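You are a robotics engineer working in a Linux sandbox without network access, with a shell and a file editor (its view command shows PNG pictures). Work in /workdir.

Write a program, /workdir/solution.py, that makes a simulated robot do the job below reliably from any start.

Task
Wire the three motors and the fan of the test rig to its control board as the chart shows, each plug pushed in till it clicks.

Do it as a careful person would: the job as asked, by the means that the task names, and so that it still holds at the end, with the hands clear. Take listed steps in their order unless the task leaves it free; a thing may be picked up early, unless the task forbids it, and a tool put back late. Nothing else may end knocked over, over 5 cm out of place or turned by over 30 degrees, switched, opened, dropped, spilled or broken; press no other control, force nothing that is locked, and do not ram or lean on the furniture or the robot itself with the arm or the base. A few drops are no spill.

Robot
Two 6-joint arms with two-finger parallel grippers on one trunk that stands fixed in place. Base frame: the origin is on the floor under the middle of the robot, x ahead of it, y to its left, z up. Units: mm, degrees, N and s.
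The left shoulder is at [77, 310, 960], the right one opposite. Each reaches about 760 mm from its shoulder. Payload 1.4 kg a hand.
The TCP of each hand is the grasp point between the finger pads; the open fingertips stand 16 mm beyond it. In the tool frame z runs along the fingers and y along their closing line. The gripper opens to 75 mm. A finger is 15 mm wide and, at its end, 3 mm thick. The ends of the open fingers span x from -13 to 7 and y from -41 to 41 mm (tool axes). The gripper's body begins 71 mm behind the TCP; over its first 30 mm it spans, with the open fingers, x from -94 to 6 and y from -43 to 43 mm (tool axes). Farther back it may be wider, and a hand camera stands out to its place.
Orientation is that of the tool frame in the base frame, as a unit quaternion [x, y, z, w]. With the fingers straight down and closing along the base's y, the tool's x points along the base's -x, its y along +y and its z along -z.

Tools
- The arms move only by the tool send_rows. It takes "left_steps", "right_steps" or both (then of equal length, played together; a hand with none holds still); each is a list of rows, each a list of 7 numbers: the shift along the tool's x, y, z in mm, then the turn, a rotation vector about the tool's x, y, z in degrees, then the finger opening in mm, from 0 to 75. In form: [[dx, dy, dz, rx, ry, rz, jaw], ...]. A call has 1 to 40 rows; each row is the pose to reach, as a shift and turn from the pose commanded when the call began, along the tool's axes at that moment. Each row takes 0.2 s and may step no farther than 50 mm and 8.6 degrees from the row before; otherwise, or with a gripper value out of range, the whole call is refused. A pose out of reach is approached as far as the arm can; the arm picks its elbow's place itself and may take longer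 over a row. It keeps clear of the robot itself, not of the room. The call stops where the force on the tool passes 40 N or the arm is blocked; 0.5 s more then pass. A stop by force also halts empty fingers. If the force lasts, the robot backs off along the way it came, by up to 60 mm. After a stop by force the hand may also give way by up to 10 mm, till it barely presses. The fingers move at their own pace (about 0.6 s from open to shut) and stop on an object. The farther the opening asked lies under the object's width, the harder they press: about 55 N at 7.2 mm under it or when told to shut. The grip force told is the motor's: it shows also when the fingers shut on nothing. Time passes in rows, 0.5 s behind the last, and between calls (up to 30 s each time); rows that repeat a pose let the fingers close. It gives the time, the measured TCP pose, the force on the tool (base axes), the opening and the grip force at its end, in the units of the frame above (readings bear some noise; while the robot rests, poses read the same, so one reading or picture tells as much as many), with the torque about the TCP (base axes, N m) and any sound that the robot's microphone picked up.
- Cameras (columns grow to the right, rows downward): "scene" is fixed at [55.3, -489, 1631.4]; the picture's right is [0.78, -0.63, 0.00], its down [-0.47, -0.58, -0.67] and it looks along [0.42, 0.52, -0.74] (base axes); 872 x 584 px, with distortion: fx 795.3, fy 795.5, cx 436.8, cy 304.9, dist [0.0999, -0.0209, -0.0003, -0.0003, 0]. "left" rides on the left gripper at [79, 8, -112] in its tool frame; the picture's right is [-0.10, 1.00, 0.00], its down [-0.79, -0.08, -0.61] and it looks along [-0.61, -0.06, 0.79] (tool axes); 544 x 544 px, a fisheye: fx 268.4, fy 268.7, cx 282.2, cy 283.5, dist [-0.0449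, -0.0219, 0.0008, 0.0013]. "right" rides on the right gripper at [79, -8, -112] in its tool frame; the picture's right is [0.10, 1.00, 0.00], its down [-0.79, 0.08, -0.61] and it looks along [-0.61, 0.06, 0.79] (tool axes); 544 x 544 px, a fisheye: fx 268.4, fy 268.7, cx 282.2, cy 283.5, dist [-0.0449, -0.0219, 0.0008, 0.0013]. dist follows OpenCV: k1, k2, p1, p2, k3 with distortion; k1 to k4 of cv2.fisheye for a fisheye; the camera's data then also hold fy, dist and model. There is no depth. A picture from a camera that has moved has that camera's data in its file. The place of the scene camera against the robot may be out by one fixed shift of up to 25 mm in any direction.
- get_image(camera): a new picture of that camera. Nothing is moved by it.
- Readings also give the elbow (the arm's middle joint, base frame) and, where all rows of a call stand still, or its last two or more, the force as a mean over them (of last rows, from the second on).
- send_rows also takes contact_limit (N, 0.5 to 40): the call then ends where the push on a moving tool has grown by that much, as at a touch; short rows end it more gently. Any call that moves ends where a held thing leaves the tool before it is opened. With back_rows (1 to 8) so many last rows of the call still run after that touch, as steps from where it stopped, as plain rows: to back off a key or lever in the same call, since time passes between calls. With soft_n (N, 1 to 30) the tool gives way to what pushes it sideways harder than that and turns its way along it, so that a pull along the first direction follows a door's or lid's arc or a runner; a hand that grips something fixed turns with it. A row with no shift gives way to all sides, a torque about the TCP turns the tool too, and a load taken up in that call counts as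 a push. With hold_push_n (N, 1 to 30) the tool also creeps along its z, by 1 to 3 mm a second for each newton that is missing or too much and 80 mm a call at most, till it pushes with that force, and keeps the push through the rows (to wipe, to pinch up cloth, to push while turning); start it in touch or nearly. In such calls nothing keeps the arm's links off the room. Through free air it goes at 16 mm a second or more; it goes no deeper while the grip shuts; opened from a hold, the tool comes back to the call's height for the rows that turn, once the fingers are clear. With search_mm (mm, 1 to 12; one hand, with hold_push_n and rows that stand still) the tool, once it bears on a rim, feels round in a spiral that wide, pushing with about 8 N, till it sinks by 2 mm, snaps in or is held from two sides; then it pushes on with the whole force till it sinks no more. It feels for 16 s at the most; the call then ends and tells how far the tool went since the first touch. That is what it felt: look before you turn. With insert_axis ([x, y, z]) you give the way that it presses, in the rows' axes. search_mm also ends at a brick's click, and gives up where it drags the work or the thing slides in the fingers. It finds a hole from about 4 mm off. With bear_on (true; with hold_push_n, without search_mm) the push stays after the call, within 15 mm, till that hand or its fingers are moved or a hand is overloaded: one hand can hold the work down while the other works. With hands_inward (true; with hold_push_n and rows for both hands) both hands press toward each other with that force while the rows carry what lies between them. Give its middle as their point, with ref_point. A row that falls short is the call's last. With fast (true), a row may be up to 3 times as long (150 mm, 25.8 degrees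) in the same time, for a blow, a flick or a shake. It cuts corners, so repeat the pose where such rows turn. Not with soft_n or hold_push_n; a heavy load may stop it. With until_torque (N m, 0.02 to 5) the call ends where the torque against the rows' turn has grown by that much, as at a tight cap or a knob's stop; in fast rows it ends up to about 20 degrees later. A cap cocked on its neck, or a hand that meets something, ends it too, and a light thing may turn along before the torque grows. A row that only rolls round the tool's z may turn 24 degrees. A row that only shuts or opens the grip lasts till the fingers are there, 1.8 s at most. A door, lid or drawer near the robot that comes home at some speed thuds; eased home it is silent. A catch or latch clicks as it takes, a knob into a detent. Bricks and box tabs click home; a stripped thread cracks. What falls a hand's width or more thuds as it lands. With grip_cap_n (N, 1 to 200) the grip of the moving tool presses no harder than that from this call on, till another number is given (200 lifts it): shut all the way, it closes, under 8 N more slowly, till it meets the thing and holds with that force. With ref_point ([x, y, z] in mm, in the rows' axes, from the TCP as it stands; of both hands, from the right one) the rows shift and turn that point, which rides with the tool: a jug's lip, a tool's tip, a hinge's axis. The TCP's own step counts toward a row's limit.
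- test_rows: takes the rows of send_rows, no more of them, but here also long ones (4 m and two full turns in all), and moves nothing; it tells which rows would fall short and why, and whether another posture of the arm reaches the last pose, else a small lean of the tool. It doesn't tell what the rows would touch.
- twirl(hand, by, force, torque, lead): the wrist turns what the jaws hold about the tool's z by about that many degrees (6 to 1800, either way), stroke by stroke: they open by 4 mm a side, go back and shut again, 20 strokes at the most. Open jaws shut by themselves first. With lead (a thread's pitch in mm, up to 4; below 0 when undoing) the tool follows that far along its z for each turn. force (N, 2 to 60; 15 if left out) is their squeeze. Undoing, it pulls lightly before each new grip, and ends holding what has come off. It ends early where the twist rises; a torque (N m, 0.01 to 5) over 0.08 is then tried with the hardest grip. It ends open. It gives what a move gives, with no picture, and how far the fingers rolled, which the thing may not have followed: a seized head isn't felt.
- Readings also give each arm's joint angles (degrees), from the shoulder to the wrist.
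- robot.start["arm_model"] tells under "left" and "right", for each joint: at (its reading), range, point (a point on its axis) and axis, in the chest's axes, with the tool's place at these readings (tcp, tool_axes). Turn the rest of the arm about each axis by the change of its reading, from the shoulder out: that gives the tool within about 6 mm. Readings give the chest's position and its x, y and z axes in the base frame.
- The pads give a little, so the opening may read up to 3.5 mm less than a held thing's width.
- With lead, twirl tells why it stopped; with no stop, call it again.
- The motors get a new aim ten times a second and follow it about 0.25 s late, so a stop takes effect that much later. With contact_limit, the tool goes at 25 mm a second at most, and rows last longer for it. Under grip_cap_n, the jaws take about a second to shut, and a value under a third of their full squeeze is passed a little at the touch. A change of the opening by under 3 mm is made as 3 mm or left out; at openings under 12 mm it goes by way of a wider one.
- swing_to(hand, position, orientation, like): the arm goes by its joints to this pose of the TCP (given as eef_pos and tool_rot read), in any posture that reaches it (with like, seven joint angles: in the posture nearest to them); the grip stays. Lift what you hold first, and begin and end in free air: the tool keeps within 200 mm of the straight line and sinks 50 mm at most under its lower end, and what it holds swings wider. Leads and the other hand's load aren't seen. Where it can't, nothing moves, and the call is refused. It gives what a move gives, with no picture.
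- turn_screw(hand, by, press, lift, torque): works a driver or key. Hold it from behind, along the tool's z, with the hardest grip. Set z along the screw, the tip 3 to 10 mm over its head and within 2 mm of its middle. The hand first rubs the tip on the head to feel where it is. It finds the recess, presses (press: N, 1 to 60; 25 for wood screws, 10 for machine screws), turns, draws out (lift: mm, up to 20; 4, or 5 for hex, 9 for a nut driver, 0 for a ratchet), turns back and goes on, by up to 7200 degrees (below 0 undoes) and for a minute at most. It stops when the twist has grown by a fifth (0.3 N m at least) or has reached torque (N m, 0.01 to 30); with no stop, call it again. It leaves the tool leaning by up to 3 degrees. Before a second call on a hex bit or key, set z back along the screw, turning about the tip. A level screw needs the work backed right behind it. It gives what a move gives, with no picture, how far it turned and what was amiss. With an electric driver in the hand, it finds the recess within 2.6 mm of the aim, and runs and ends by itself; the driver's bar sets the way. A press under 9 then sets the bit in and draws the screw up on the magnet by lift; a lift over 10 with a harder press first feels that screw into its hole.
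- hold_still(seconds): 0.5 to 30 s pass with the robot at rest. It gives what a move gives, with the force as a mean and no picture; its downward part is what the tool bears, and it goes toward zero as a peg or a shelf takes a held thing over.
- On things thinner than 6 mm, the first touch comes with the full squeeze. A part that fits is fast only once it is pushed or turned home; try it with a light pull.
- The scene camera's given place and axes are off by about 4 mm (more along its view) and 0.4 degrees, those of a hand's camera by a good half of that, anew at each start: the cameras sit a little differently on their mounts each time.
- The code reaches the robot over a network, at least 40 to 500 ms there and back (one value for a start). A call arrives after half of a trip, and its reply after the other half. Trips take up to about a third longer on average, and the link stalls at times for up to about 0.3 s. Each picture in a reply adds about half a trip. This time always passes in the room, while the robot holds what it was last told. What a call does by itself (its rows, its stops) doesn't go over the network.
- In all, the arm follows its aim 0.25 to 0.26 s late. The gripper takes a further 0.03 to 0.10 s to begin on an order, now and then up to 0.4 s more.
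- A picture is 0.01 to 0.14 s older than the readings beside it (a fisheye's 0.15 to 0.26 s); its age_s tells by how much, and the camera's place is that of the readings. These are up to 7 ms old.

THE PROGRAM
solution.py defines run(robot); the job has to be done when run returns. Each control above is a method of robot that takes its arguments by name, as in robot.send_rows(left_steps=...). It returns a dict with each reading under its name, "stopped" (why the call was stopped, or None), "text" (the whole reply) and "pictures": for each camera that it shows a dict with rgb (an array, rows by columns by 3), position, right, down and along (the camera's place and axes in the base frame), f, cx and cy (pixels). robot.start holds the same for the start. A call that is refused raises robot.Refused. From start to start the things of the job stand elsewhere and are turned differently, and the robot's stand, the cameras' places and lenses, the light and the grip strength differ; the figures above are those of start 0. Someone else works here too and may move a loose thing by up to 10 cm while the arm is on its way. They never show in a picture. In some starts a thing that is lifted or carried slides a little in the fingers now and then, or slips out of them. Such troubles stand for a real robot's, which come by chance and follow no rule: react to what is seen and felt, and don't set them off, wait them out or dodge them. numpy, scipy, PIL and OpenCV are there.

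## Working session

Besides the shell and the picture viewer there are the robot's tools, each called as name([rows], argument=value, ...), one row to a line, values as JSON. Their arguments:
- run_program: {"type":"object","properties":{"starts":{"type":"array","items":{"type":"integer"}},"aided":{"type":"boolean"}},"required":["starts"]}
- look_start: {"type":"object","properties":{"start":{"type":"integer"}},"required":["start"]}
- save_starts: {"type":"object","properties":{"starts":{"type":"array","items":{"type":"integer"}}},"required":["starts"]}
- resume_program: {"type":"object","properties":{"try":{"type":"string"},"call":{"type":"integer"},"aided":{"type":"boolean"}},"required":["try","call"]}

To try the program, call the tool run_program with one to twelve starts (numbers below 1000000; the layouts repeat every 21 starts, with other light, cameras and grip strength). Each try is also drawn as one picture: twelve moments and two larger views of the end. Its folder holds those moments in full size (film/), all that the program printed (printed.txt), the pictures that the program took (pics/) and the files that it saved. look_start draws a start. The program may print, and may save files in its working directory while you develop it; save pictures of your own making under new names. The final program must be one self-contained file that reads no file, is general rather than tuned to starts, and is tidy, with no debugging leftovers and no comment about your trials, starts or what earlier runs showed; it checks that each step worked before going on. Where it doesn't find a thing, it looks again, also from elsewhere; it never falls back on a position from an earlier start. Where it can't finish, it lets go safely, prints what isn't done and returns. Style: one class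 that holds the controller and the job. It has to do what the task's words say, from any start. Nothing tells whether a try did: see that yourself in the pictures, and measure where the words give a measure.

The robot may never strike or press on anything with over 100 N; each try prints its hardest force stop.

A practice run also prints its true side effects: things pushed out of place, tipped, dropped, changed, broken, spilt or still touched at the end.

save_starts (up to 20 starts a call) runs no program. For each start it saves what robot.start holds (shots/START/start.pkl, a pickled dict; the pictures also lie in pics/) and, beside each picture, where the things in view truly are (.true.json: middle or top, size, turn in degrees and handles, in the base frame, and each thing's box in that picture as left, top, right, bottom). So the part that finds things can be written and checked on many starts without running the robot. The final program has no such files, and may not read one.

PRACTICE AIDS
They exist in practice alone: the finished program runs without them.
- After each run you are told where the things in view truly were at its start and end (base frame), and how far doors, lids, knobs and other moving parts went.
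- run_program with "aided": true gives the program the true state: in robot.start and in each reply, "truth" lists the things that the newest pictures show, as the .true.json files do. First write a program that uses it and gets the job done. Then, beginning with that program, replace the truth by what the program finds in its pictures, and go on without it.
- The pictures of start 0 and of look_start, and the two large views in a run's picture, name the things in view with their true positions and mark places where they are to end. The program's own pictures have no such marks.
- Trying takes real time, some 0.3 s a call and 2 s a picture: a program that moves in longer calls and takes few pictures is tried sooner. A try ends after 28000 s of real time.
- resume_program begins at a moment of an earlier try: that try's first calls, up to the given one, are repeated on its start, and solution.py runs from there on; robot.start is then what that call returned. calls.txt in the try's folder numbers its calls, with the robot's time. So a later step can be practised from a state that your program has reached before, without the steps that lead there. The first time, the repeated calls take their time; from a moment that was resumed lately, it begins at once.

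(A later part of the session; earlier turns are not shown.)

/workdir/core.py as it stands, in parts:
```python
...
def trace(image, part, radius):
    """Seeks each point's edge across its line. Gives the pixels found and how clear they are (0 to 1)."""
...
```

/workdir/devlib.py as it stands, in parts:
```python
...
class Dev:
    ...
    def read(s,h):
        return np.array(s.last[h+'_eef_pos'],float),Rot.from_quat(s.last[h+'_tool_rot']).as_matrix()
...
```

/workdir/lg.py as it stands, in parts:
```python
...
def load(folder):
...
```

```bash
cd /workdir && cat job.py
```

```text
class Wiring:
    """The controller of both arms and the job that they do.

    A step that doesn't work out raises RuntimeError. The hands are then freed and that plug is begun anew.
    """

    def __init__(self, robot):
        self.robot = robot
        self.reply = robot.start
        self.model = rig_model()
        self.rig = frame((420, 0, PLATE_HEIGHT))
        self.aim = {hand: self.reading(hand) for hand in HANDS}
        self.jaw = {hand: self.gap(hand) for hand in HANDS}
        self.mount = {hand: inverse(self.aim[hand]) @ self.camera(robot.start["pictures"][hand]) for hand in HANDS}
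        self.offset = {hand: np.zeros(3) for hand in HANDS}
        self.twist = {hand: np.eye(4) for hand in HANDS}
        self.sightings = {hand: [] for hand in HANDS}
        self.working = None  # the hand that is over the rig
        self.held = None  # the pose of the plug in that hand
        self.grip = None  # how that hand was meant to hold it
        self.taken_from = None
        self.clicked = False
        self.rig_slides = False
        self.plugged = []

    # Readings and moves

    def reading(self, hand):
        """The hand's pose in the base frame, as its motors tell it."""
        turn = Rotation.from_quat(self.reply[hand + "_tool_rot"]).as_rotvec(degrees=True)
        return frame(self.reply[hand + "_eef_pos"], turn)

    def gap(self, hand):
        return self.reply[hand + "_finger_gap"]

    def pose(self, hand):
        """The hand's true pose in the rig's frame: its reading, put right by the last look."""
        return frame(self.offset[hand]) @ inverse(self.rig) @ self.reading(hand) @ self.twist[hand]

    def as_read(self, hand, pose):
        """What the motors would tell at this true pose in the rig's frame."""
        return self.rig @ frame(-self.offset[hand]) @ pose @ inverse(self.twist[hand])

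    def follow(self, hand, path):
        """Commands these poses in the base frame, a row for each. Tells whether nothing stopped the hand."""
        ways = [inverse(self.aim[hand]) @ pose for pose in path]
        rows = [[*map(float, way[:3, 3]), *map(float, turn_of(way)), float(self.jaw[hand])] for way in ways]
        self.reply = self.robot.send_rows(**{hand + "_steps": rows})
        self.aim[hand] = path[-1]
        if self.reply["stopped"]:
            self.aim = {name: self.reading(name) for name in HANDS}
        self.listen(self.reply)
        return not self.reply["stopped"]

    def listen(self, reply):
        self.clicked |= any(sound in str(reply.get("heard")) for sound in ("snap", "click"))

    def glide(self, hand, goal, pace=30, rest=1):
        """Takes the command straight to a pose in the base frame, at `pace` mm a row, and rests there."""
        start = self.aim[hand]
        way = inverse(start) @ goal
        count = int(np.ceil(max(np.linalg.norm(way[:3, 3]) / pace, np.linalg.norm(turn_of(way)) / 6, 1e-6)))
        parts = np.linspace(0, 1, min(count, 40 - rest) + 1)[1:]
        self.follow(hand, [start @ frame(part * way[:3, 3], part * turn_of(way)) for part in parts] + [goal] * rest)

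    def send(self, hand, goal, **options):
        """Moves the hand to a pose in the base frame. The way counts from where it has really got to."""
        self.aim[hand] = self.reading(hand)
        self.glide(hand, goal, **options)

    def move(self, hand, goal, **options):
        """Moves the hand to a true pose in the rig's frame."""
        self.send(hand, self.as_read(hand, goal), **options)

    def shift(self, hand, way, **options):
        self.move(hand, frame(way) @ self.pose(hand), **options)

    def set_jaw(self, hand, opening):
        self.jaw[hand] = opening
        self.glide(hand, self.aim[hand], rest=2)

    def spring(self, hand, point, axes):
        """A function that gives the command at which the soft joints press with a force, from where the hand is.

        The force acts at this point of the tool and is told in these axes (tool frame).
        """
        model, angles = self.robot.start["arm_model"][hand], np.array(self.reply[hand + "_joint angles"])
        tool, jacobian = arm_at(model, angles)
        chest = self.aim[hand] @ inverse(tool)

        def command(force):
            force = axes[:3, :3] @ force
            torques = jacobian.T @ np.r_[tool[:3, :3] @ force, tool[:3, :3] @ np.cross(point, force) / 1000]
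            return chest @ arm_at(model, angles + np.degrees(torques / JOINT_STIFFNESS))[0]
        return command

    def relax(self, hand):
        """Takes the command of a hand that presses back to where the hand is."""
        for _ in range(2):
            if np.linalg.norm((self.aim[hand] - self.reading(hand))[:3, 3]) > 2.5:
                self.glide(hand, self.reading(hand), pace=12, rest=0)

    def rise(self, hand, height):
        """Takes the hand up to this height over the plate, if it is lower."""
        if self.pose(hand)[2, 3] < height - 10:
            self.shift(hand, (0, 0, height - self.pose(hand)[2, 3]), rest=0)

    def park(self, hand):
        self.rise(hand, 130)
        self.jaw[hand] = 75
        self.send(hand, frame((300, HANDS[hand] * 280, 960), (0, -10, 0)) @ FINGERS_DOWN)

    def choose_hand(self, y):
        """The hand for work at this place along the rig. The other one gets out of its way."""
        side = apply(self.rig, (60, y, 0))[1]
        hand = self.working if self.working and abs(side) < 15 else "left" if side > 0 else "right"
        if self.working not in (None, hand):
            self.park(self.working)
        self.working = hand
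        return hand

    # Seeing the rig

    @staticmethod
    def camera(picture):
        axes = np.array([picture["right"], picture["down"], picture["along"]], float).T
        return frame(picture["position"], Rotation.from_matrix(axes).as_rotvec(degrees=True))

    def picture(self, hand):
        reply = self.robot.get_image(camera=hand)
        self.listen(reply)
        return reply["pictures"][hand]

    def calibrate(self, hand, picture):
        """Finds by the fingers' outlines where the camera sits on the hand. Tells whether it did."""
        mount = self.mount[hand]
        state, share, _ = fit(picture, finger_model(self.gap(hand)), lambda x: inverse(mount @ frame(x[:3], x[3:])),
                              (1.5, 1.5, 2.5, .15, .15, .15), (10, 6, 4, 2, 2), free_mask(picture, [], 2))
        self.note('calib', hand, state, round(share, 2))  #DEV
        if share > .5:
            self.mount[hand] = mount @ frame(state[:3], state[3:])
        return share > .5

    def hand_parts(self, hand):
        """The convex parts of both hands and of the held plug, in the axes of this hand's camera."""
        to_camera = inverse(self.pose(hand) @ self.mount[hand])
        parts = [apply(to_camera @ self.pose(name), solid) for name in HANDS for solid in hand_solids(self.gap(name))]
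        if self.held is not None:
            plug = to_camera @ self.pose(self.working) @ self.held
            parts.append(apply(plug, corners_of((-32, -9, -7), (NOSE, 9, 7))))
        return parts

    def seated_boxes(self):
        return [apply(socket_at(name), [(-32, -10, -8), (1, 10, 8)]) for name in self.plugged]

    def match_rig(self, hand, picture, mask, guess, spread, radii):
        """Fits the hand's true pose from a guess. Gives the pose and the share of edges that match."""
        state, share, _ = fit(picture, self.model, lambda x: inverse(guess @ frame(x[:3], x[3:]) @ self.mount[hand]),
                              np.repeat(spread, 3), radii, mask, rig_blocks() + self.seated_boxes())
        return guess @ frame(state[:3], state[3:]), share

    def turned_to_rig(self, hand, picture, mask, guess):
        """The guess, with the camera turned so that the rig's edges suit the picture best."""
        seen = inverse(guess @ self.mount[hand])
        part = pick(in_sight(self.model, picture, seen, mask, rig_blocks()), slice(None, None, 3))
        turns = np.mgrid[-9:10, -9:10, -6:7:2].reshape(3, -1).T
        poses = np.tile(np.eye(4), (len(turns), 1, 1))
        poses[:, :3, :3] = Rotation.from_rotvec(turns, degrees=True).as_matrix()
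        poses = poses @ seen
        return inverse(self.mount[hand] @ poses[scores(picture, part, poses, mask, 2).argmax()])

    def shifted_to_rig(self, hand, picture, mask):
        """Guesses of the hand's pose for the likeliest places of the rig on the table."""
        guesses = []
        shifts = np.mgrid[-200:201:10, -400:401:10, 0:1].reshape(3, -1).T
        for yaw in range(-24, 25, 6):
            rig = frame((420, self.reading(hand)[1, 3] / 2, PLATE_HEIGHT), (0, 0, yaw))
            seen = inverse(self.reading(hand) @ self.mount[hand]) @ rig
            part = pick(in_sight(self.model, picture, seen, np.ones_like(mask)), slice(None, None, 4))
            poses = np.tile(seen, (len(shifts), 1, 1))
            poses[:, :3, 3] += shifts @ seen[:3, :3].T
            score = scores(picture, part, poses, mask, 4)
            guesses.append((score.max(), inverse(self.mount[hand] @ poses[score.argmax()])))
        return [guess for _, guess in sorted(guesses, key=lambda pair: -pair[0])[:3]]

    def look(self, hand, picture=None):
        """Takes a picture and finds the hand's true pose in it. Gives the view."""
        picture = picture or self.picture(hand)
        mask = free_mask(picture, self.hand_parts(hand), 4)
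        guess, known = self.pose(hand), any(self.sightings.values())
        pose, share = guess, 0
        if self.sightings[hand]:
            pose, share = self.match_rig(hand, picture, mask, guess, (4, 2), (8, 5, 3, 2, 2))
        for wide in ([False] if known else []) + [True]:
            if share < .7:
                for start in self.shifted_to_rig(hand, picture, mask) if wide else [guess]:
                    start = self.turned_to_rig(hand, picture, mask, start)
                    trial = self.match_rig(hand, picture, mask, start, (25, 6), (12, 12, 8, 8, 5, 3, 2, 2))
                    pose, share = max((pose, share), trial, key=lambda pair: pair[1])
        self.share = share  #DEV
        if share < .55:
            raise RuntimeError("the rig isn't in sight")
        self.note_sighting(hand, pose)
        return dict(picture=picture, colours=without_shade(picture), seen=inverse(pose @ self.mount[hand]),
                    mask=free_mask(picture, self.hand_parts(hand), 2))

    def note_sighting(self, hand, pose):
        """Renews the rig's place in the base frame and what the hand's readings are off by."""
        reading = self.reading(hand)
        if self.sightings[hand] and np.linalg.norm((pose - self.pose(hand))[:3, 3]) > 25:
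            self.sightings = {name: [] for name in HANDS}
        self.sightings[hand].append((reading, pose))
        pairs = [pair for pairs in self.sightings.values() for pair in pairs]
        read, true = (np.array([complex(*pair[k][:2, 3]) for pair in pairs]) for k in (0, 1))
        by_axes = np.mean([np.exp(1j * np.radians(heading(a @ inverse(b)))) for a, b in pairs])
        turn = np.mean((read - read.mean()) * (true - true.mean()).conj()) + 20 ** 2 * by_axes
        middle = read.mean() - true.mean() * turn / abs(turn)
        self.rig = frame((middle.real, middle.imag, PLATE_HEIGHT), (0, 0, np.angle(turn, deg=True)))
        for name in HANDS:
            if self.sightings[name]:
                reading, pose = self.sightings[name][-1]
                reading = inverse(self.rig) @ reading
                self.offset[name] = (pose - reading)[:3, 3]
                self.twist[name] = frame(turn=turn_of(inverse(reading) @ pose))

    # Seeing the plugs

    def from_above(self, view, height):
        """A 1 mm grid over the plate and round it: its points, their pixels and which of them the view shows.

        Also gives the picture's hue, saturation and brightness, measured against the plate's colour.
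        """
        grid = np.mgrid[-230:78, -450:451, 0:1].squeeze().transpose(1, 2, 0) + (0, 0, height)
        points = apply(view["seen"], grid)
        pixels = project(view["picture"], points)
        seated = [apply(view["seen"], corners_of(*box)) for box in self.seated_boxes()]
        shown = (sample(view["mask"] * free_mask(view["picture"], seated, 2), pixels) > .5) & (points[..., 2] > 0)
        plate = shown & (abs(grid[..., 1]) < 320) & (grid[..., 0] > -135)
        image = view["picture"]["rgb"].astype(np.float32)
        grey = np.median(sample(image, pixels[plate]) if plate.any() else image.reshape(-1, 3), 0)
        return grid, pixels, shown, cv2.split(cv2.cvtColor(image / np.maximum(grey, 1), cv2.COLOR_RGB2HSV))

    def lying_plugs(self, view, colour):
        """The poses of this colour's loose plugs in a view, in the rig's frame, from left to right."""
        grid, pixels, shown, hsv = self.from_above(view, plug_size(colour)[2])
        paint = paint_in(hsv, colour)
        bodies = cv2.morphologyEx((shown & (sample(paint, pixels) > .5)).astype(np.uint8), cv2.MORPH_OPEN,
                                  cv2.getStructuringElement(cv2.MORPH_ELLIPSE, (11, 11)))
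        _, _, stats, centres = cv2.connectedComponentsWithStats(bodies)
        plugs = []
        for (column, row), area in zip(centres[1:], stats[1:, cv2.CC_STAT_AREA]):
            if 150 < area < 1500:
                guess = self.rough_plug(view, colour, grid[round(row), round(column)], paint, hsv[2])
                plug, share = self.match_plug(view, colour, guess)
                self.note('blob', colour, area, six(plug)[[0, 1, 5]], round(share, 2))  #DEV
                if share > .4:
                    plugs.append(plug)
        return sorted(plugs, key=lambda plug: -plug[1, 3])

    @staticmethod
    def rough_plug(view, colour, middle, paint, value):
        """The pose near this middle where body, light nose, dark sleeve and cable suit the picture best."""
        length = plug_size(colour)[0]
        poses = np.array([lying_at(colour, middle[0] + x, middle[1] + y, yaw) @ frame((length / 2, 0, 0))
                          for x in range(-6, 7, 2) for y in range(-4, 5, 2) for yaw in range(0, 360, 8)])
        to_camera = view["seen"] @ poses

        def mean_of(image, xs, ys, zs):
            points = np.array(np.meshgrid(xs, ys, zs)).reshape(3, -1).T
            points = points @ to_camera[:, :3, :3].transpose(0, 2, 1) + to_camera[:, None, :3, 3]
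            return sample(image, project(view["picture"], points)).mean(1)

        dark, light = (1 - paint) * np.clip(2 - 3 * value, 0, 1), (1 - paint) * np.clip(5 * value - 5.1, 0, 1)
        side = 4 if colour == "yellow" else 7
        score = 2 * mean_of(paint, np.linspace(1.5 - length, -1.5, 4), (-side, side), (-3.5, 3.5))
        score += mean_of(dark, -length - np.array([3.5, 5, 6.5]), 0, 1.5)
        score += mean_of(dark if colour == "yellow" else paint, -length - np.array([11, 14, 17]), 0, 0) / 2
        if colour != "yellow":
            score += mean_of(light, (5.5, 7.5), (-4, 0, 4), 3)
        return poses[score.argmax()]
< truncated lines 283-343 >
...ip(middle + np.array([0, 120, -120]), -260, 260):
                try:
                    view = self.survey(x, y, 150, lean)
                except RuntimeError:
                    continue
                plug = self.plug_in_socket(view, colour, socket)
                if plug is not None:
                    return plug
                plugs = self.lying_plugs(view, colour)
                if len(plugs) == len(open_sockets):
                    return plugs[open_sockets.index(socket)]
                if single is None and plugs:
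                    single = min(plugs, key=lambda plug: abs(plug[1, 3] - SOCKET_Y[socket]))
            if single is not None:
                return single
        raise RuntimeError(f"no loose {colour} plug is in sight")

    def grasp(self, hand, colour, plug, grip, opening=26):
        """Comes down on a plug, looking at it on the way, and shuts the fingers on it."""
        self.rise(hand, 90)
        self.jaw[hand] = opening
        for above in (60, 28, 12, 0, 0, 0):
            self.move(hand, frame((0, 0, above)) @ plug @ grip, pace=30 if above > 50 else 8)
            view = self.look(hand)
            if lies(plug):
                found, share = self.match_plug(view, colour, plug)
                self.note('down', above, round(share, 2), 'plug', six(found)[[0, 1, 5]], 'err', six(inverse(frame((0, 0, above)) @ found) @ self.pose(hand) @ inverse(grip)))  #DEV
                if share > .5 and np.linalg.norm((found - plug)[:3, 3]) < 6:
                    plug = found
                elif above > 20 or share < .3:
                    raise RuntimeError("the plug is no longer where it was")
            miss = inverse(plug) @ self.pose(hand) @ inverse(grip)
            if above == 0 and (abs(miss[:3, 3]) < (3, 3, 2)).all() and np.linalg.norm(turn_of(miss)) < 4:
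                break
        else:
            raise RuntimeError("the fingers don't get round the plug")
        self.set_jaw(hand, 0)
        self.held, self.grip, self.taken_from = inverse(grip), grip, plug
        view = self.look(hand)
        self.held[[0, 2], 3] = (inverse(self.pose(hand)) @ plug)[[0, 2], 3]
        self.note('shut', self.gap(hand), self.reply[hand + '_grip_force'], six(grip @ self.held))  #DEV
        slide = self.slide_in_fingers(hand, colour, view)
        if slide is not None and abs(slide) < 2.5:
            self.held = self.held @ frame((0, 0, slide))
        if abs(self.gap(hand) - plug_size(colour)[1]) > 1.5:
            self.let_go(hand)
            raise RuntimeError("the fingers didn't shut on the plug's sides")

    def let_go(self, hand):
        self.relax(hand)
        self.set_jaw(hand, 26)
        self.held = None
        self.shift(hand, (-10, 0, 50))

    def put_down(self, hand, colour, yaw=0.0):
        """Lays the held plug where it came from, or as near to that as leaves room in front of it."""
        x, y = np.clip(self.taken_from[:2, 3], (-50, -300), (30, 300))
        spot = lying_at(colour, x, y, yaw)
        for above, pace in ((30, 15), (2, 5)):
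            self.move(hand, frame((0, 0, above)) @ spot @ self.grip, pace=pace)
        self.let_go(hand)

    def turn_round(self, hand, colour, plug):
        """Takes a plug that points away from the sockets from straight above, and lays it down turned toward them."""
        yaw = heading(plug)
        grip = frame((-12, 0, 18 - plug_size(colour)[2]), (0, 0, 180 * (abs(yaw) > 120))) @ FINGERS_DOWN
        self.grasp(hand, colour, plug, grip)
        self.shift(hand, (0, 0, 30), rest=0)
        self.put_down(hand, colour, yaw - np.clip(yaw, -75, 75))

    # Pushing plugs in

    def tip(self, hand, socket):
        """Where the held plug's tip is, from the middle of the socket's mouth."""
        return apply(inverse(socket_at(socket)) @ self.pose(hand) @ self.held, (NOSE, 0, 0))

    def carry(self, hand, colour, socket):
        """Lifts the plug over the other leads and takes it in front of the socket."""
        self.shift(hand, (0, 0, 38), rest=0)
        self.check_held(hand, colour)
        self.move(hand, frame((0, -10 * HANDS[hand], 21)) @ socket_at(socket, -48) @ inverse(self.held))
        self.check_held(hand, colour, self.look(hand))

    def line_up(self, hand, colour, socket, aside):
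        """Brings the plug's tip to the socket's mouth. It comes at a slant, which takes up the arm's play."""
        def wanted(away):
            return np.array([-away, aside[0] - .3 * HANDS[hand] * away, aside[1]])

        miss = np.zeros(3)
        for away in (26, 16, 8, 3):
            if away > 10:
                goal = frame(wanted(away)) @ socket_at(socket, -NOSE) @ inverse(self.held)
                self.move(hand, goal, pace=10 if away > 20 else 2)
            else:
                self.shift(hand, wanted(away) + .4 * miss - self.tip(hand, socket), pace=1.5)
            view = self.look(hand)
            self.check_held(hand, colour, view)
            miss = self.tip(hand, socket) - wanted(away)
            self.note('near', away, miss, six(self.pose(hand) @ self.held)[3:], self.reply[hand + '_contact_force'])  #DEV
            if np.linalg.norm(miss) > 12:
                raise RuntimeError("the plug doesn't get to the socket")
        self.shift(hand, wanted(0) + .4 * miss - self.tip(hand, socket), pace=1.5, rest=0)

    def enter(self, hand):
        """Eases the plug's tip into a socket with a growing push that circles a little. Gives the hand's spring."""
        command = self.spring(hand, apply(self.held, (NOSE, 0, 0)), self.held)
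        forces = np.interp(range(1, 19), (0, 6, 12, 18), (0, 4, 6, 10))
        circling = [min(2.5, force / 2) * np.exp(1j * np.pi * k / 3) for k, force in enumerate(forces, 1)]
        self.follow(hand, [command((force, side.real, side.imag - force / 8)) for force, side in zip(forces, circling)]
                    + [command((10, 0, -1.25))])
        return command

    def is_entered(self, hand, colour, socket):
        """Whether a look shows the held plug's tip inside the socket."""
        self.check_held(hand, colour)
        self.look(hand)
        tip = self.tip(hand, socket)
        self.note('tip', tip, six(self.pose(hand) @ self.held)[3:], self.reply[hand + '_contact_force'], self.clicked)  #DEV
        return self.clicked or tip[0] > .3 and np.hypot(*tip[1:]) < 3.5

    def press_home(self, hand, command, most, rig_holds):
        """Pushes ever harder, up to `most`, till the plug clicks. The push rocks up and down, lest the plug wedge.

        It bears down as far as that is needed to keep the loose rig from sliding and to spare the wrist.
        """
        start = self.reading(hand)[:3, 3]
        for force in range(12, most + 1, 2):
            if self.clicked:
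                break
            down = max(force / 8, (force - rig_holds) * 1.45, (force - 20) * 1.9)
            rocking = 4 * np.sin(np.pi / 4 * np.r_[0:9, 8, 8])
            going = self.follow(hand, [command((force, 0, up - down)) for up in rocking])
            advance = np.linalg.norm(self.reading(hand)[:3, 3] - start)
            self.note('push', force, round(advance, 1), self.reply.get(hand + '_mean force'), self.clicked)  #DEV
            self.rig_slides |= advance > 2.5 + force / 4 and not self.clicked and rig_holds < 25
            if not going or self.rig_slides and rig_holds < 25 or np.linalg.norm(self.reply[hand + "_contact_force"]) > 33:
                break
        self.note('result', hand, most, force - 2 * self.clicked, self.clicked)  #DEV
        self.forces.append('%d%s' % (force - 2 * self.clicked, 'b' * (most > 30) + '!' * (not self.clicked)))  #DEV
        self.relax(hand)

    def pull_out(self, hand, most):
        """Draws the held plug back from a socket, with at most so many ever harder pulls."""
        start = self.pose(hand)[0, 3]
        for _ in range(most):
            if self.pose(hand)[0, 3] > start - 15:
                self.glide(hand, self.rig @ frame((-22, 0, -3)) @ inverse(self.rig) @ self.aim[hand], pace=4)
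        self.relax(hand)

    def brace(self, hand, y):
        """Holds the rig down with this hand's fingertips, on a bare spot beside this place."""
        shoulder = apply(inverse(self.rig), (60, HANDS[hand] * 300, 0))

        def over(spot, height):
            turn = np.degrees(np.arctan2(*(spot - shoulder)[1::-1]))
            return frame((*spot[:2], height), (0, 0, turn)) @ frame(turn=(0, -25, 0)) @ FINGERS_DOWN @ frame(-FINGERTIP)

        def best(points, usable):
            beside = HANDS[hand] * (points[..., 1] - y)
            usable = usable & (beside > 150) & (np.linalg.norm((points - shoulder)[..., :2], axis=-1) < 530)
            usable &= (abs(points[..., 1]) < 315) & (abs(points[..., 0] + 40) < 75) & (apply(self.rig, points)[..., 0] > 300)
            if not usable.any():
                raise RuntimeError("there is no room to hold the rig")
            return points[usable][(beside + abs(points[..., 0] + 50) / 4)[usable].argmin()]

        self.jaw[hand] = 0
        self.move(hand, over(best(np.mgrid[-110:40:10, -310:311:10, 0:1].reshape(3, -1).T, True), 110))
        view = self.look(hand)
        grid, pixels, shown, (_, fullness, value) = self.from_above(view, 0)
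        bare = shown & (sample(fullness, pixels) < .2) & (sample(value, pixels) > .5)
        spot = best(grid, cv2.distanceTransform(bare.astype(np.uint8), cv2.DIST_L2, 3) > 14)
        self.move(hand, over(spot, 20))
        self.look(hand)
        self.note('brace', spot, six(self.pose(hand) @ inverse(over(spot, 0)) @ frame(spot)))  #DEV
        if np.linalg.norm((self.pose(hand) - over(spot, 20))[:3, 3]) > 12:
            raise RuntimeError("the second hand doesn't get to the rig")
        self.move(hand, over(spot, -2), pace=5)
        command = self.spring(hand, FINGERTIP, inverse(self.pose(hand)))
        self.follow(hand, [command(part * np.array([-6, 0, -28])) for part in np.linspace(0, 1, 9)])
        self.note('braced', self.reply[hand + '_contact_force'])  #DEV

    def insert(self, hand, colour, socket, in_mouth):
        """Gets the held plug into its socket till it clicks, if need be with the other hand holding the rig."""
        for aside in ((0, 0), (0, 2), (0, -2), (2, 0), (-2, 0)):
            if not in_mouth:
                self.line_up(hand, colour, socket, aside)
            command = self.enter(hand)
            if self.is_entered(hand, colour, socket):
                break
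            self.note('MISS', self.tip(hand, socket))  #DEV
            self.relax(hand)
            in_mouth = False
        else:
            raise RuntimeError("the plug doesn't go into the socket")
        if not self.rig_slides:
            round_plug = colour == "yellow"  # it tilts in the fingers if it is borne down on
            self.press_home(hand, command, *((22, 22) if round_plug else (26, 16 - abs(SOCKET_Y[socket]) / 50)))
        self.relax(hand)
        if self.is_entered(hand, colour, socket) and not self.clicked:
            other = next(name for name in HANDS if name != hand)
            try:
                self.brace(other, SOCKET_Y[socket])
                self.press_home(hand, self.enter(hand), 32, 32)
                if not self.clicked:
                    self.pull_out(hand, 4)
            finally:
                self.relax(hand)
                self.relax(other)
                self.park(other)
            self.is_entered(hand, colour, socket)  #DEV
        if not self.clicked:
            raise RuntimeError("the plug doesn't click")

    # The job

    def is_home(self, colour, socket):
        """Whether a look from above, if need be a second one from aside, shows this plug fully in its socket."""
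        for x, aside in ((35, 0), (10, -30 * np.sign(SOCKET_Y[socket]))):
            with suppress(RuntimeError):
                plug = self.plug_in_socket(self.survey(x, SOCKET_Y[socket] + aside, 110, 15), colour, socket)
                if plug is not None and plug[0, 3] > FACE_X - GAP_HOME:
                    return True
        return False

    def connect(self, colour, socket):
        """Finds the plug for this socket, pushes it in and lets go of it."""
        plug = self.find_plug(colour, socket)
        self.clicked = False
        in_mouth = not lies(plug)
        if in_mouth and self.is_home(colour, socket):
            return
        if abs(heading(plug)) > 60:
            self.turn_round(self.choose_hand(plug[1, 3]), colour, plug)
            raise RuntimeError("the plug had to be turned first")
        hand = self.choose_hand((plug[1, 3] + SOCKET_Y[socket]) / 2)
        self.grasp(hand, colour, plug, grip_for(colour))
        if not in_mouth:
            self.carry(hand, colour, socket)
        self.insert(hand, colour, socket, in_mouth)
        self.let_go(hand)
        if not self.is_home(colour, socket):
            raise RuntimeError("the plug isn't fully in")

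    def recover(self, colour, socket):
        """Frees the working hand. A plug that it holds is laid down, unless it sticks in the socket."""
        hand = self.working
        self.relax(hand)
        if self.held is not None and not self.clicked:
            if self.tip(hand, socket)[0] > -15:
                self.pull_out(hand, 1)
                with suppress(RuntimeError):
                    self.look(hand)
            if self.tip(hand, socket)[0] < -3:
                self.put_down(hand, colour)
        if self.held is not None:
            self.let_go(hand)
        self.rise(hand, 90)

    def wire(self, colour, socket):
        """Goes on with one plug till it is in its socket, or has failed too often."""
        for _ in range(8):
            try:
                self.colour = colour  #DEV
                self.connect(colour, socket)
                self.plugged.append(socket)
                return
            except (RuntimeError, self.robot.Refused) as trouble:
                print(f"{socket}: {trouble}")
                self.note('trouble', socket, trouble)  #DEV
                self.recover(colour, socket)

    def run(self):
        for hand in HANDS:
            self.park(hand)
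        for hand in HANDS:
            picture = self.picture(hand)
            self.calibrate(hand, picture)
            with suppress(RuntimeError):
                self.look(hand, picture)
        colours = {socket: colour for colour, sockets in CHART.items() for socket in sockets}
        for _ in range(2):
            for socket, colour in colours.items():
                if socket not in self.plugged:
                    self.wire(colour, socket)
            self.plugged = [name for name in reversed(SOCKET_Y) if self.is_home(colours[name], name)]
            if len(self.plugged) == len(colours):
                break
        else:
            print("Not plugged in:", ", ".join(socket for socket in colours if socket not in self.plugged))
        print(*self.forces)  #DEV
        self.park(self.working)


def run(robot):
    Wiring(robot).run()
```

```bash
cd /workdir && sed -n 278,348p job.py; cat dev.py; cat drop.py; cat ed.py; cat st.py
```

```text
        score += mean_of(dark, -length - np.array([3.5, 5, 6.5]), 0, 1.5)
        score += mean_of(dark if colour == "yellow" else paint, -length - np.array([11, 14, 17]), 0, 0) / 2
        if colour != "yellow":
            score += mean_of(light, (5.5, 7.5), (-4, 0, 4), 3)
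        return poses[score.argmax()]

    @staticmethod
    def match_plug(view, colour, guess, spread=(3, 3, .1, .2, .2, 5), radii=(6, 4, 3, 2, 2)):
        """Fits a plug from a guess, by default one that lies. Gives its pose and the share of edges that match."""
        def moved(x):
            return guess @ frame((-12, 0, 0)) @ frame(x[:3], x[3:]) @ frame((12, 0, 0))

        state, share, _ = fit(view["colours"], plug_model(colour), lambda x: view["seen"] @ moved(x),
                              spread, radii, view["mask"])
        return moved(state), share

    def plug_in_socket(self, view, colour, socket):
        """The pose of the plug that is in this socket, home or not. None if the view shows none."""
        view = dict(view, colours=view["picture"])  # only brightness tells a plug from its mirror image in the board
        fits = [self.match_plug(view, colour, socket_at(socket, depth), (4, .7, .3, .5, 1, 1.5), (5, 3, 2, 2))
                for depth in (-2, -6, -10)]
        plug, share = max(fits, key=lambda pair: pair[1])
        body = project(view["picture"], apply(view["seen"] @ plug, corners_of((-20, -3, -3), (-6, 3, 3))))
        painted = sample(paint_in(self.from_above(view, 0)[3], colour), body).mean()
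        self.note('socket', socket, round(painted, 2), round(plug[0, 3] - FACE_X, 1), round(share, 2))  #DEV
        return plug if share > .45 and painted > .3 else None

    def slide_in_fingers(self, hand, colour, view):
        """How much higher the held plug's rear face shows than it should. None if it doesn't show."""
        model = plug_model(colour)
        model = pick(model, model["at"][:, 0] < 1 - plug_size(colour)[0])
        seen, mask = inverse(self.mount[hand]) @ self.held, free_mask(view["picture"], [], 2)
        rises = np.arange(-10, 10.1, .5)
        poses = np.array([seen @ frame((0, 0, rise)) for rise in rises])
        best = scores(view["colours"], in_sight(model, view["picture"], seen, mask), poses, mask, 1).argmax()
        state, share, _ = fit(view["colours"], model, lambda x: poses[best] @ frame(x[:3], x[3:]),
                              (.05, 1, 2, .3, .05, .05), (3, 2, 2), mask)
        self.note('held', self.gap(hand), '%.1f %.1f' % (state[1], rises[best] + state[2]), round(share, 2))  #DEV
        return rises[best] + state[2] if share > .3 else None

    def check_held(self, hand, colour, view=None):
        """Makes sure that the plug is still in the fingers and, by a view, that it hasn't slid."""
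        if self.gap(hand) < plug_size(colour)[1] - 3:
            self.held = None
            raise RuntimeError("the plug has slipped out of the fingers")
        slide = self.slide_in_fingers(hand, colour, view) if view else 0
        if slide is None or abs(slide) > 1.1:
            raise RuntimeError("the plug has slid in the fingers")

    # Taking and laying down plugs

    def survey(self, x, y, height, lean):
        """Looks at the rig from above this place. Gives the view."""
        hand = self.choose_hand(y)
        self.rise(hand, 70)
        self.jaw[hand] = 75
        self.move(hand, frame((x, y, height), (0, -lean, 0)) @ FINGERS_DOWN, rest=2)
        return self.look(hand)

    def find_plug(self, colour, socket):
        """Looks over the plate, from ever more places, till it shows the plug for this socket. Gives its pose."""
        open_sockets = [name for name in CHART[colour] if name not in self.plugged]
        middle = np.mean([SOCKET_Y[name] for name in open_sockets])
        single = None
        for x, lean in ((0, 25), (-40, 5)):
            for y in np.clip(middle + np.array([0, 120, -120]), -260, 260):
                try:
                    view = self.survey(x, y, 150, lean)
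                except RuntimeError:
                    continue
                plug = self.plug_in_socket(view, colour, socket)


# ---- development wrapper ----
import pickle as _pk, sys as _sys
np.set_printoptions(suppress=True, linewidth=200, precision=1)
def six(p): return np.r_[p[:3, 3], turn_of(p)]
class Spy:
    def __init__(s, robot):
        s.r = robot; s.start = robot.start; s.Refused = robot.Refused; s.n = 0; s.replies = []; s.out = open('trace.txt', 'w')
    def __getattr__(s, k):
        f = getattr(s.r, k)
        def g(*a, **kw):
            rep = f(*a, **kw); s.n += 1
            s.replies.append((s.n, k, kw, {a: b for a, b in rep.items() if a not in ('pictures', 'truth')}))
            if rep.get('stopped') or rep.get('heard'): print(s.n, '!!', k, rep.get('stopped'), rep.get('heard'), file=s.out)
            if rep.get('stopped'): print(s.n, '!!', rep.get('stopped')[:90])
            return rep
        return g
class Dev(Wiring):
    LOG = []; forces = []; colour = None; share = 0
    def look(s, hand, picture=None):
        picture = picture or s.picture(hand)
        try: v = Wiring.look(s, hand, picture)
        except RuntimeError: v = None
        s.LOG.append(dict(n=s.robot.n, tag='', picture={k: x for k, x in picture.items() if k != 'rgb'}, seen=v and v['seen'], held=s.held, mount=s.mount[hand], gap=s.gap(hand), hand=hand, colour=s.colour, share=s.share, aim=s.aim[hand], plugged=list(s.plugged), guess=s.pose(hand)))
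        if v is None:
            s.note('LOST rig'); raise RuntimeError("the rig isn't in sight")
        return v
    def note(s, *a):
        print(s.robot.n, '%.2f' % s.share, *a, file=s.robot.out)
        if a[0][:4].isupper(): print(s.robot.n, *a)
def run(robot):
    robot = Spy(robot); w = Dev(robot)
    try: w.run()
    finally:
        robot.out.close(); _pk.dump(dict(log=w.LOG, replies=robot.replies, start={k: v for k, v in robot.start.items() if k != 'truth'}), open('log.pkl', 'wb'))

# ---- fault injection ----
_Dev = Dev
class Dev(_Dev):
    done = set(); rng = None
    def drop(s, hand):
        s.set_jaw(hand, 30); s.set_jaw(hand, 0); s.note('DROP at', six(s.pose(hand) @ s.held)[:3])
    def carry(s, hand, colour, socket):
        if s.rng is None: s.rng = np.random.default_rng(int(abs(s.robot.start['left_eef_pos'][0]) * 1000))
        if socket not in s.done:
            s.done.add(socket)
            u = s.rng.uniform(0, 1.6)
            s.shift(hand, (0, 0, 38), rest=0)
            goal = frame((0, -10 * HANDS[hand], 21)) @ socket_at(socket, -48) @ inverse(s.held)
            way = inverse(s.pose(hand)) @ goal; k = min(u, 1)
            s.move(hand, s.pose(hand) @ frame(k * way[:3, 3], k * turn_of(way)))
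            if u > 1:
                s.move(hand, socket_at(socket, -NOSE - s.rng.uniform(4, 26)) @ inverse(s.held), pace=8)
            s.drop(hand); s.check_held(hand, colour)
        _Dev.carry(s, hand, colour, socket)
class Ed:
    def __init__(s, f): s.f = f; s.t = open(f).read()
    def sub(s, old, new):
        assert s.t.count(old) == 1, (s.t.count(old), old)
        s.t = s.t.replace(old, new)
    def cut(s, a, b, new):
        assert s.t.count(a) == 1, (s.t.count(a), a)
        i = s.t.index(a); k = s.t.index(b, i)
        s.t = s.t[:i] + new + s.t[k:]
    def save(s): open(s.f, 'w').write(s.t)
import sys, re, glob, numpy as np
rows = {}
for f in sorted(sum((glob.glob('/workdir/runs/%s*/trace.txt' % a) for a in sys.argv[1:]), [])):
    name = f.split('/')[-2]
    for l in open(f):
        t = l.replace('[', ' ').replace(']', ' ').replace(',', ' ').split()
        add = lambda k, v: rows.setdefault(k, []).append((v, name, t[0]))
        if t[1] == '!!':
            if 'snap' not in l: print(name, l.strip()[:140])
            continue
        if t[2] == 'calib': add('calib share', float(t[-1])); continue
        add('rig share', float(t[1]))
        if t[2] == 'held': add('held |z|', -abs(float(t[5]))); add('held share', float(t[6]))
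        if t[2] == 'blob': add('blob share', float(t[-1])); add('blob area', float(t[4]))
        if t[2] == 'down': add('down share', float(t[4]))
        if t[2] == 'socket':
            if float(t[-1]) > .45: add('socket depth', float(t[-2])); add('socket share', float(t[-1]))
            else: add('empty share', -float(t[-1]))
        if t[2] == 'shut': add('gap', -min(abs(float(t[3]) - 16), abs(float(t[3]) - 12.3))); add('grip', float(t[4]))
        if t[2] == 'tip' and t[-1] == 'True': add('seated tip', float(t[3]))
        if t[2] == 'tip' and t[-1] == 'False': add('entered tip', float(t[3])); add('entered off', -np.hypot(float(t[4]), float(t[5])))
        if t[2] in ('MISS', 'LOST', 'trouble'): print(name, l.strip()[:140])
for k, v in rows.items():
    v.sort(); print('%-13s n=%d med %.2f worst' % (k, len(v), v[len(v) // 2][0]), ['%.2f %s:%s' % (a, b[4:].replace('start', ''), c) for a, b, c in v[:5]])
```

```bash
cd /workdir && ls; ls -d */ | head -50; du -sh . ; df -h . | tail -1
```

```text
__pycache__
an1.py
an2.py
ba.py
ba0.pkl
ba1.pkl
core.py
core_v1.py
dev.py
devlib.py
drop.py
dv.py
e1.py
ed.py
exp.py
job.py
job_old.py
job_v1.py
kin.py
lg.py
model0.py
model1.py
mont.py
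off1.py
off2.py
off3.py
off4.py
off5.py
off6.py
off7.py
ov.py
pics
res.py
runs
shots
solution.py
st.py
start0
startviews.pkl
t1.py
t2.py
t3.py
trk.py
v1.py
v2.py
v3.py
v4.py
view
__pycache__/
pics/
runs/
shots/
start0/
view/
2.6G	.
/dev/vda        252G  4.0G   78G   5% /
```

```bash
cd /workdir && ls shots | tr '\n' ' '; ls shots/3 shots/3/pics; cat shots/3/pics/000_scene.true.json | head -c 3000; echo; python - <<'E'
import glob,re,numpy as np
v=[]
for f in sorted(glob.glob('runs/02[1256]*/trace.txt')):
    L=open(f).read().split('\n')
    for i,l in enumerate(L):
        if ' shut ' in l and ' held ' in L[i+1]:
            t=L[i+1].split(); v.append((float(t[5]),f.split('/')[1],t[0],t[3]))
a=np.array([x[0] for x in v if not x[1].startswith('026')]); print(len(a),a.mean(),a.std(),np.sort(a)[:6],np.sort(a)[-6:])
a=np.array([x[0] for x in v if x[1].startswith('026')]); print(len(a),a.mean(),a.std(),np.sort(a)[:6],np.sort(a)[-10:])
E
python st.py 025
```

```text
0 1 10 11 12 13 14 15 16 17 18 19 2 20 21 22 23 3 4 42 5 6 63 7 8 9 shots/3:
pics
start.pkl

shots/3/pics:
000_left.json
000_left.png
000_left.true.json
000_right.json
000_right.png
000_right.true.json
000_scene.json
000_scene.png
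000_scene.true.json
{"time_s": 0.0, "things": [{"name": "green lead", "centre": [301.0, 95.0, 757.0], "corners": [[264.0, 60.0, 756.0], [374.0, 45.0, 760.0], [374.0, 145.0, 760.0], [254.0, 125.0, 756.0]], "top_z": 760.0, "box": [282, 328, 344, 398]}, {"name": "green plug", "centre": [397.0, 145.0, 760.0], "size": [17.0, 12.0, 35.0], "yaw": -90.0, "tilt": 90, "foot_top_z": [754.0, 766.0], "box": [273, 340, 287, 351]}, {"name": "green plug", "centre": [397.0, 45.0, 760.0], "size": [17.0, 12.0, 35.0], "yaw": -90.0, "tilt": 90, "foot_top_z": [754.0, 766.0], "box": [318, 311, 331, 330]}, {"name": "red lead", "centre": [301.0, -60.0, 757.0], "corners": [[258.0, -93.0, 756.0], [374.0, -110.0, 760.0], [374.0, -10.0, 760.0], [263.0, -24.0, 756.0]], "top_z": 760.0, "box": [351, 297, 411, 359]}, {"name": "red plug", "centre": [397.0, -10.0, 760.0], "size": [17.0, 12.0, 35.0], "yaw": -90.0, "tilt": 90, "foot_top_z": [754.0, 766.0], "box": [342, 303, 351, 318]}, {"name": "red plug", "centre": [397.0, -110.0, 760.0], "size": [17.0, 12.0, 35.0], "yaw": -90.0, "tilt": 90, "foot_top_z": [754.0, 766.0], "box": [382, 282, 393, 298]}, {"name": "blue lead", "centre": [301.0, -215.0, 757.0], "corners": [[267.0, -253.0, 756.0], [374.0, -265.0, 760.0], [374.0, -165.0, 760.0], [264.0, -173.0, 756.0]], "top_z": 760.0, "box": [412, 269, 470, 325]}, {"name": "blue plug", "centre": [397.0, -165.0, 760.0], "size": [17.0, 12.0, 35.0], "yaw": -90.0, "tilt": 90, "foot_top_z": [754.0, 766.0], "box": [403, 272, 415, 288]}, {"name": "blue plug", "centre": [397.0, -265.0, 760.0], "size": [17.0, 12.0, 35.0], "yaw": -90.0, "tilt": 90, "foot_top_z": [754.0, 766.0], "box": [439, 254, 451, 270]}, {"name": "fan lead", "centre": [339.0, -400.0, 756.0], "corners": [[269.0, -421.0, 756.0], [480.0, -411.0, 758.0], [480.0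, -411.0, 758.0], [269.0, -354.0, 756.0]], "top_z": 761.0, "box": [476, 214, 529, 289]}, {"name": "yellow plug", "centre": [398.0, -340.0, 761.0], "size": [14.0, 14.0, 36.0], "yaw": -90.0, "tilt": 90, "foot_top_z": [754.0, 768.0], "box": [468, 244, 478, 257]}, {"name": "test rig", "centre": [385.0, -140.0, 782.0], "size": [660.0, 287.0, 84.0], "yaw": -90.0, "tilt": 0, "foot_top_z": [740.0, 824.0], "box": [240, 195, 553, 420]}, {"name": "wiring chart", "centre": [650.0, -175.0, 873.0], "size": [420.0, 193.0, 265.0], "yaw": -89.0, "tilt": 0, "foot_top_z": [740.0, 1005.0], "box": [218, 55, 446, 257]}]}
132 -0.025757575757575753 0.33498557456983225 [-2.5 -0.5 -0.5 -0.5 -0.4 -0.4] [0.5 0.5 0.5 0.5 0.6 0.9]
58 0.15862068965517243 0.6119596794128765 [-0.5 -0.5 -0.4 -0.4 -0.3 -0.3] [0.3 0.4 0.5 0.5 0.7 1.  1.  1.8 2.2 3.1]
025_start17 134 0.91 trouble board Y the plug has slid in the fingers
calib share   n=16 med 0.94 worst ['0.81 17:4', '0.87 15:4', '0.88 19:4', '0.90 0:4', '0.90 16:4']
rig share     n=1477 med 0.88 worst ['0.64 19:263', '0.64 19:263', '0.69 19:142', '0.69 19:142', '0.69 19:269']
empty share   n=62 med -0.00 worst ['-0.40 16:196', '-0.36 19:209', '-0.32 0:193', '-0.31 17:217', '-0.29 13:199']
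blob share    n=89 med 0.87 worst ['0.51 19:130', '0.51 19:87', '0.53 19:6', '0.56 19:169', '0.56 19:87']
blob area     n=89 med 462.00 worst ['393.00 0:230', '397.00 17:257', '404.00 16:234', '407.00 19:248', '410.00 15:229']
down share    n=228 med 0.97 worst ['0.80 16:129', '0.81 13:249', '0.82 13:245', '0.82 15:118', '0.82 19:217']
gap           n=57 med -0.00 worst ['-0.70 16:244', '-0.20 0:16', '-0.20 0:53', '-0.20 16:16', '-0.20 16:93']
grip          n=57 med 55.50 worst ['49.40 20:91', '49.70 20:130', '49.80 20:54', '50.20 20:16', '50.20 20:245']
held |z|      n=282 med -0.10 worst ['-2.00 17:134', '-0.80 19:145', '-0.80 19:184', '-0.60 16:131', '-0.60 19:151']
held share    n=282 med 0.89 worst ['0.56 19:263', '0.58 19:184', '0.61 13:251', '0.61 13:256', '0.61 13:260']
entered tip   n=58 med 2.70 worst ['0.90 0:217', '0.90 20:220', '1.30 15:215', '1.30 19:74', '1.40 13:106']
entered off   n=58 med -0.50 worst ['-2.60 18:269', '-1.17 18:30', '-0.92 19:195', '-0.91 16:30', '-0.85 19:272']
seated tip    n=56 med 8.10 worst ['5.90 19:242', '6.60 16:113', '6.60 16:228', '6.80 18:231', '6.90 0:224']
socket depth  n=112 med -2.50 worst ['-3.80 20:276', '-3.30 20:280', '-3.20 13:195', '-3.20 18:199', '-3.10 15:273']
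socket share  n=112 med 0.94 worst ['0.68 13:292', '0.73 20:276', '0.74 16:297', '0.75 19:207', '0.76 0:271']
```

View /workdir/start0/pics/000_scene.png

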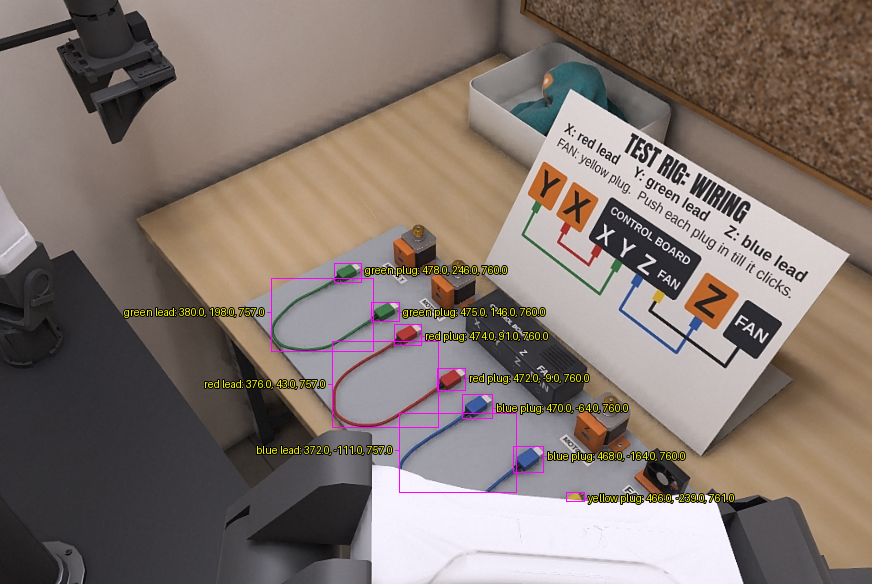

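```bash
cd /workdir && python - <<'E'
import json,cv2,numpy as np
T=[]
for s in list(range(21))+[21,42,63]:
    im=cv2.imread(f'shots/{s}/pics/000_scene.png'); t=json.load(open(f'shots/{s}/pics/000_scene.true.json'))
    b=[x for x in t['things'] if x['name']=='wiring chart'][0]['box']
    c=im[max(b[1],0):b[3],max(b[0],0):b[2]]; c=cv2.resize(c,(320,300),interpolation=cv2.INTER_CUBIC); cv2.putText(c,str(s),(4,290),0,.8,(0,0,255),2); T.append(c)
cv2.imwrite('view/charts.png',np.vstack([np.hstack(T[i:i+6]) for i in range(0,24,6)]))
E
```

```text
Traceback (most recent call last):
  File "<stdin>", line 5, in <module>
IndexError: list index out of range
```

View /workdir/view/charts.png

```text
The path /workdir/view/charts.png does not exist. Please provide a valid path.
```

```bash
cd /workdir && python - <<'E'
import json,cv2,numpy as np
T=[]
for s in list(range(21))+[21,42,63]:
    im=cv2.imread(f'shots/{s}/pics/000_scene.png'); t=json.load(open(f'shots/{s}/pics/000_scene.true.json'))
    b=[x for x in t['things'] if x['name']=='wiring chart']
    if not b: print(s,[x['name'] for x in t['things']])
    b=b[0]['box'] if b else [0,0,872,584]
    c=im[max(b[1],0):b[3],max(b[0],0):b[2]]; c=cv2.resize(c,(320,300),interpolation=cv2.INTER_CUBIC); cv2.putText(c,str(s),(4,290),0,.8,(0,0,255),2); T.append(c)
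cv2.imwrite('view/charts.png',np.vstack([np.hstack(T[i:i+6]) for i in range(0,24,6)]))
E
```

```text
0 ['green lead', 'green plug', 'green plug', 'red lead', 'red plug', 'red plug', 'blue lead', 'blue plug', 'blue plug', 'fan lead', 'yellow plug']
1 ['green lead', 'green plug', 'green plug', 'red lead', 'red plug', 'red plug', 'blue lead', 'blue plug', 'blue plug', 'fan lead', 'yellow plug', 'test rig']
8 ['green lead', 'green plug', 'green plug', 'red lead', 'red plug', 'red plug', 'blue lead', 'blue plug', 'blue plug', 'fan lead', 'yellow plug', 'test rig']
10 ['green lead', 'green plug', 'green plug', 'red lead', 'red plug', 'red plug', 'blue lead', 'blue plug', 'blue plug', 'fan lead', 'yellow plug', 'test rig']
21 ['green lead', 'green plug', 'green plug', 'red lead', 'red plug', 'red plug', 'blue lead', 'blue plug', 'blue plug', 'fan lead', 'yellow plug']
42 ['green lead', 'green plug', 'green plug', 'red lead', 'red plug', 'red plug', 'blue lead', 'blue plug', 'blue plug', 'fan lead', 'yellow plug', 'test rig']
63 ['green lead', 'green plug', 'green plug', 'red lead', 'red plug', 'red plug', 'blue lead', 'blue plug', 'blue plug', 'fan lead', 'yellow plug']
```

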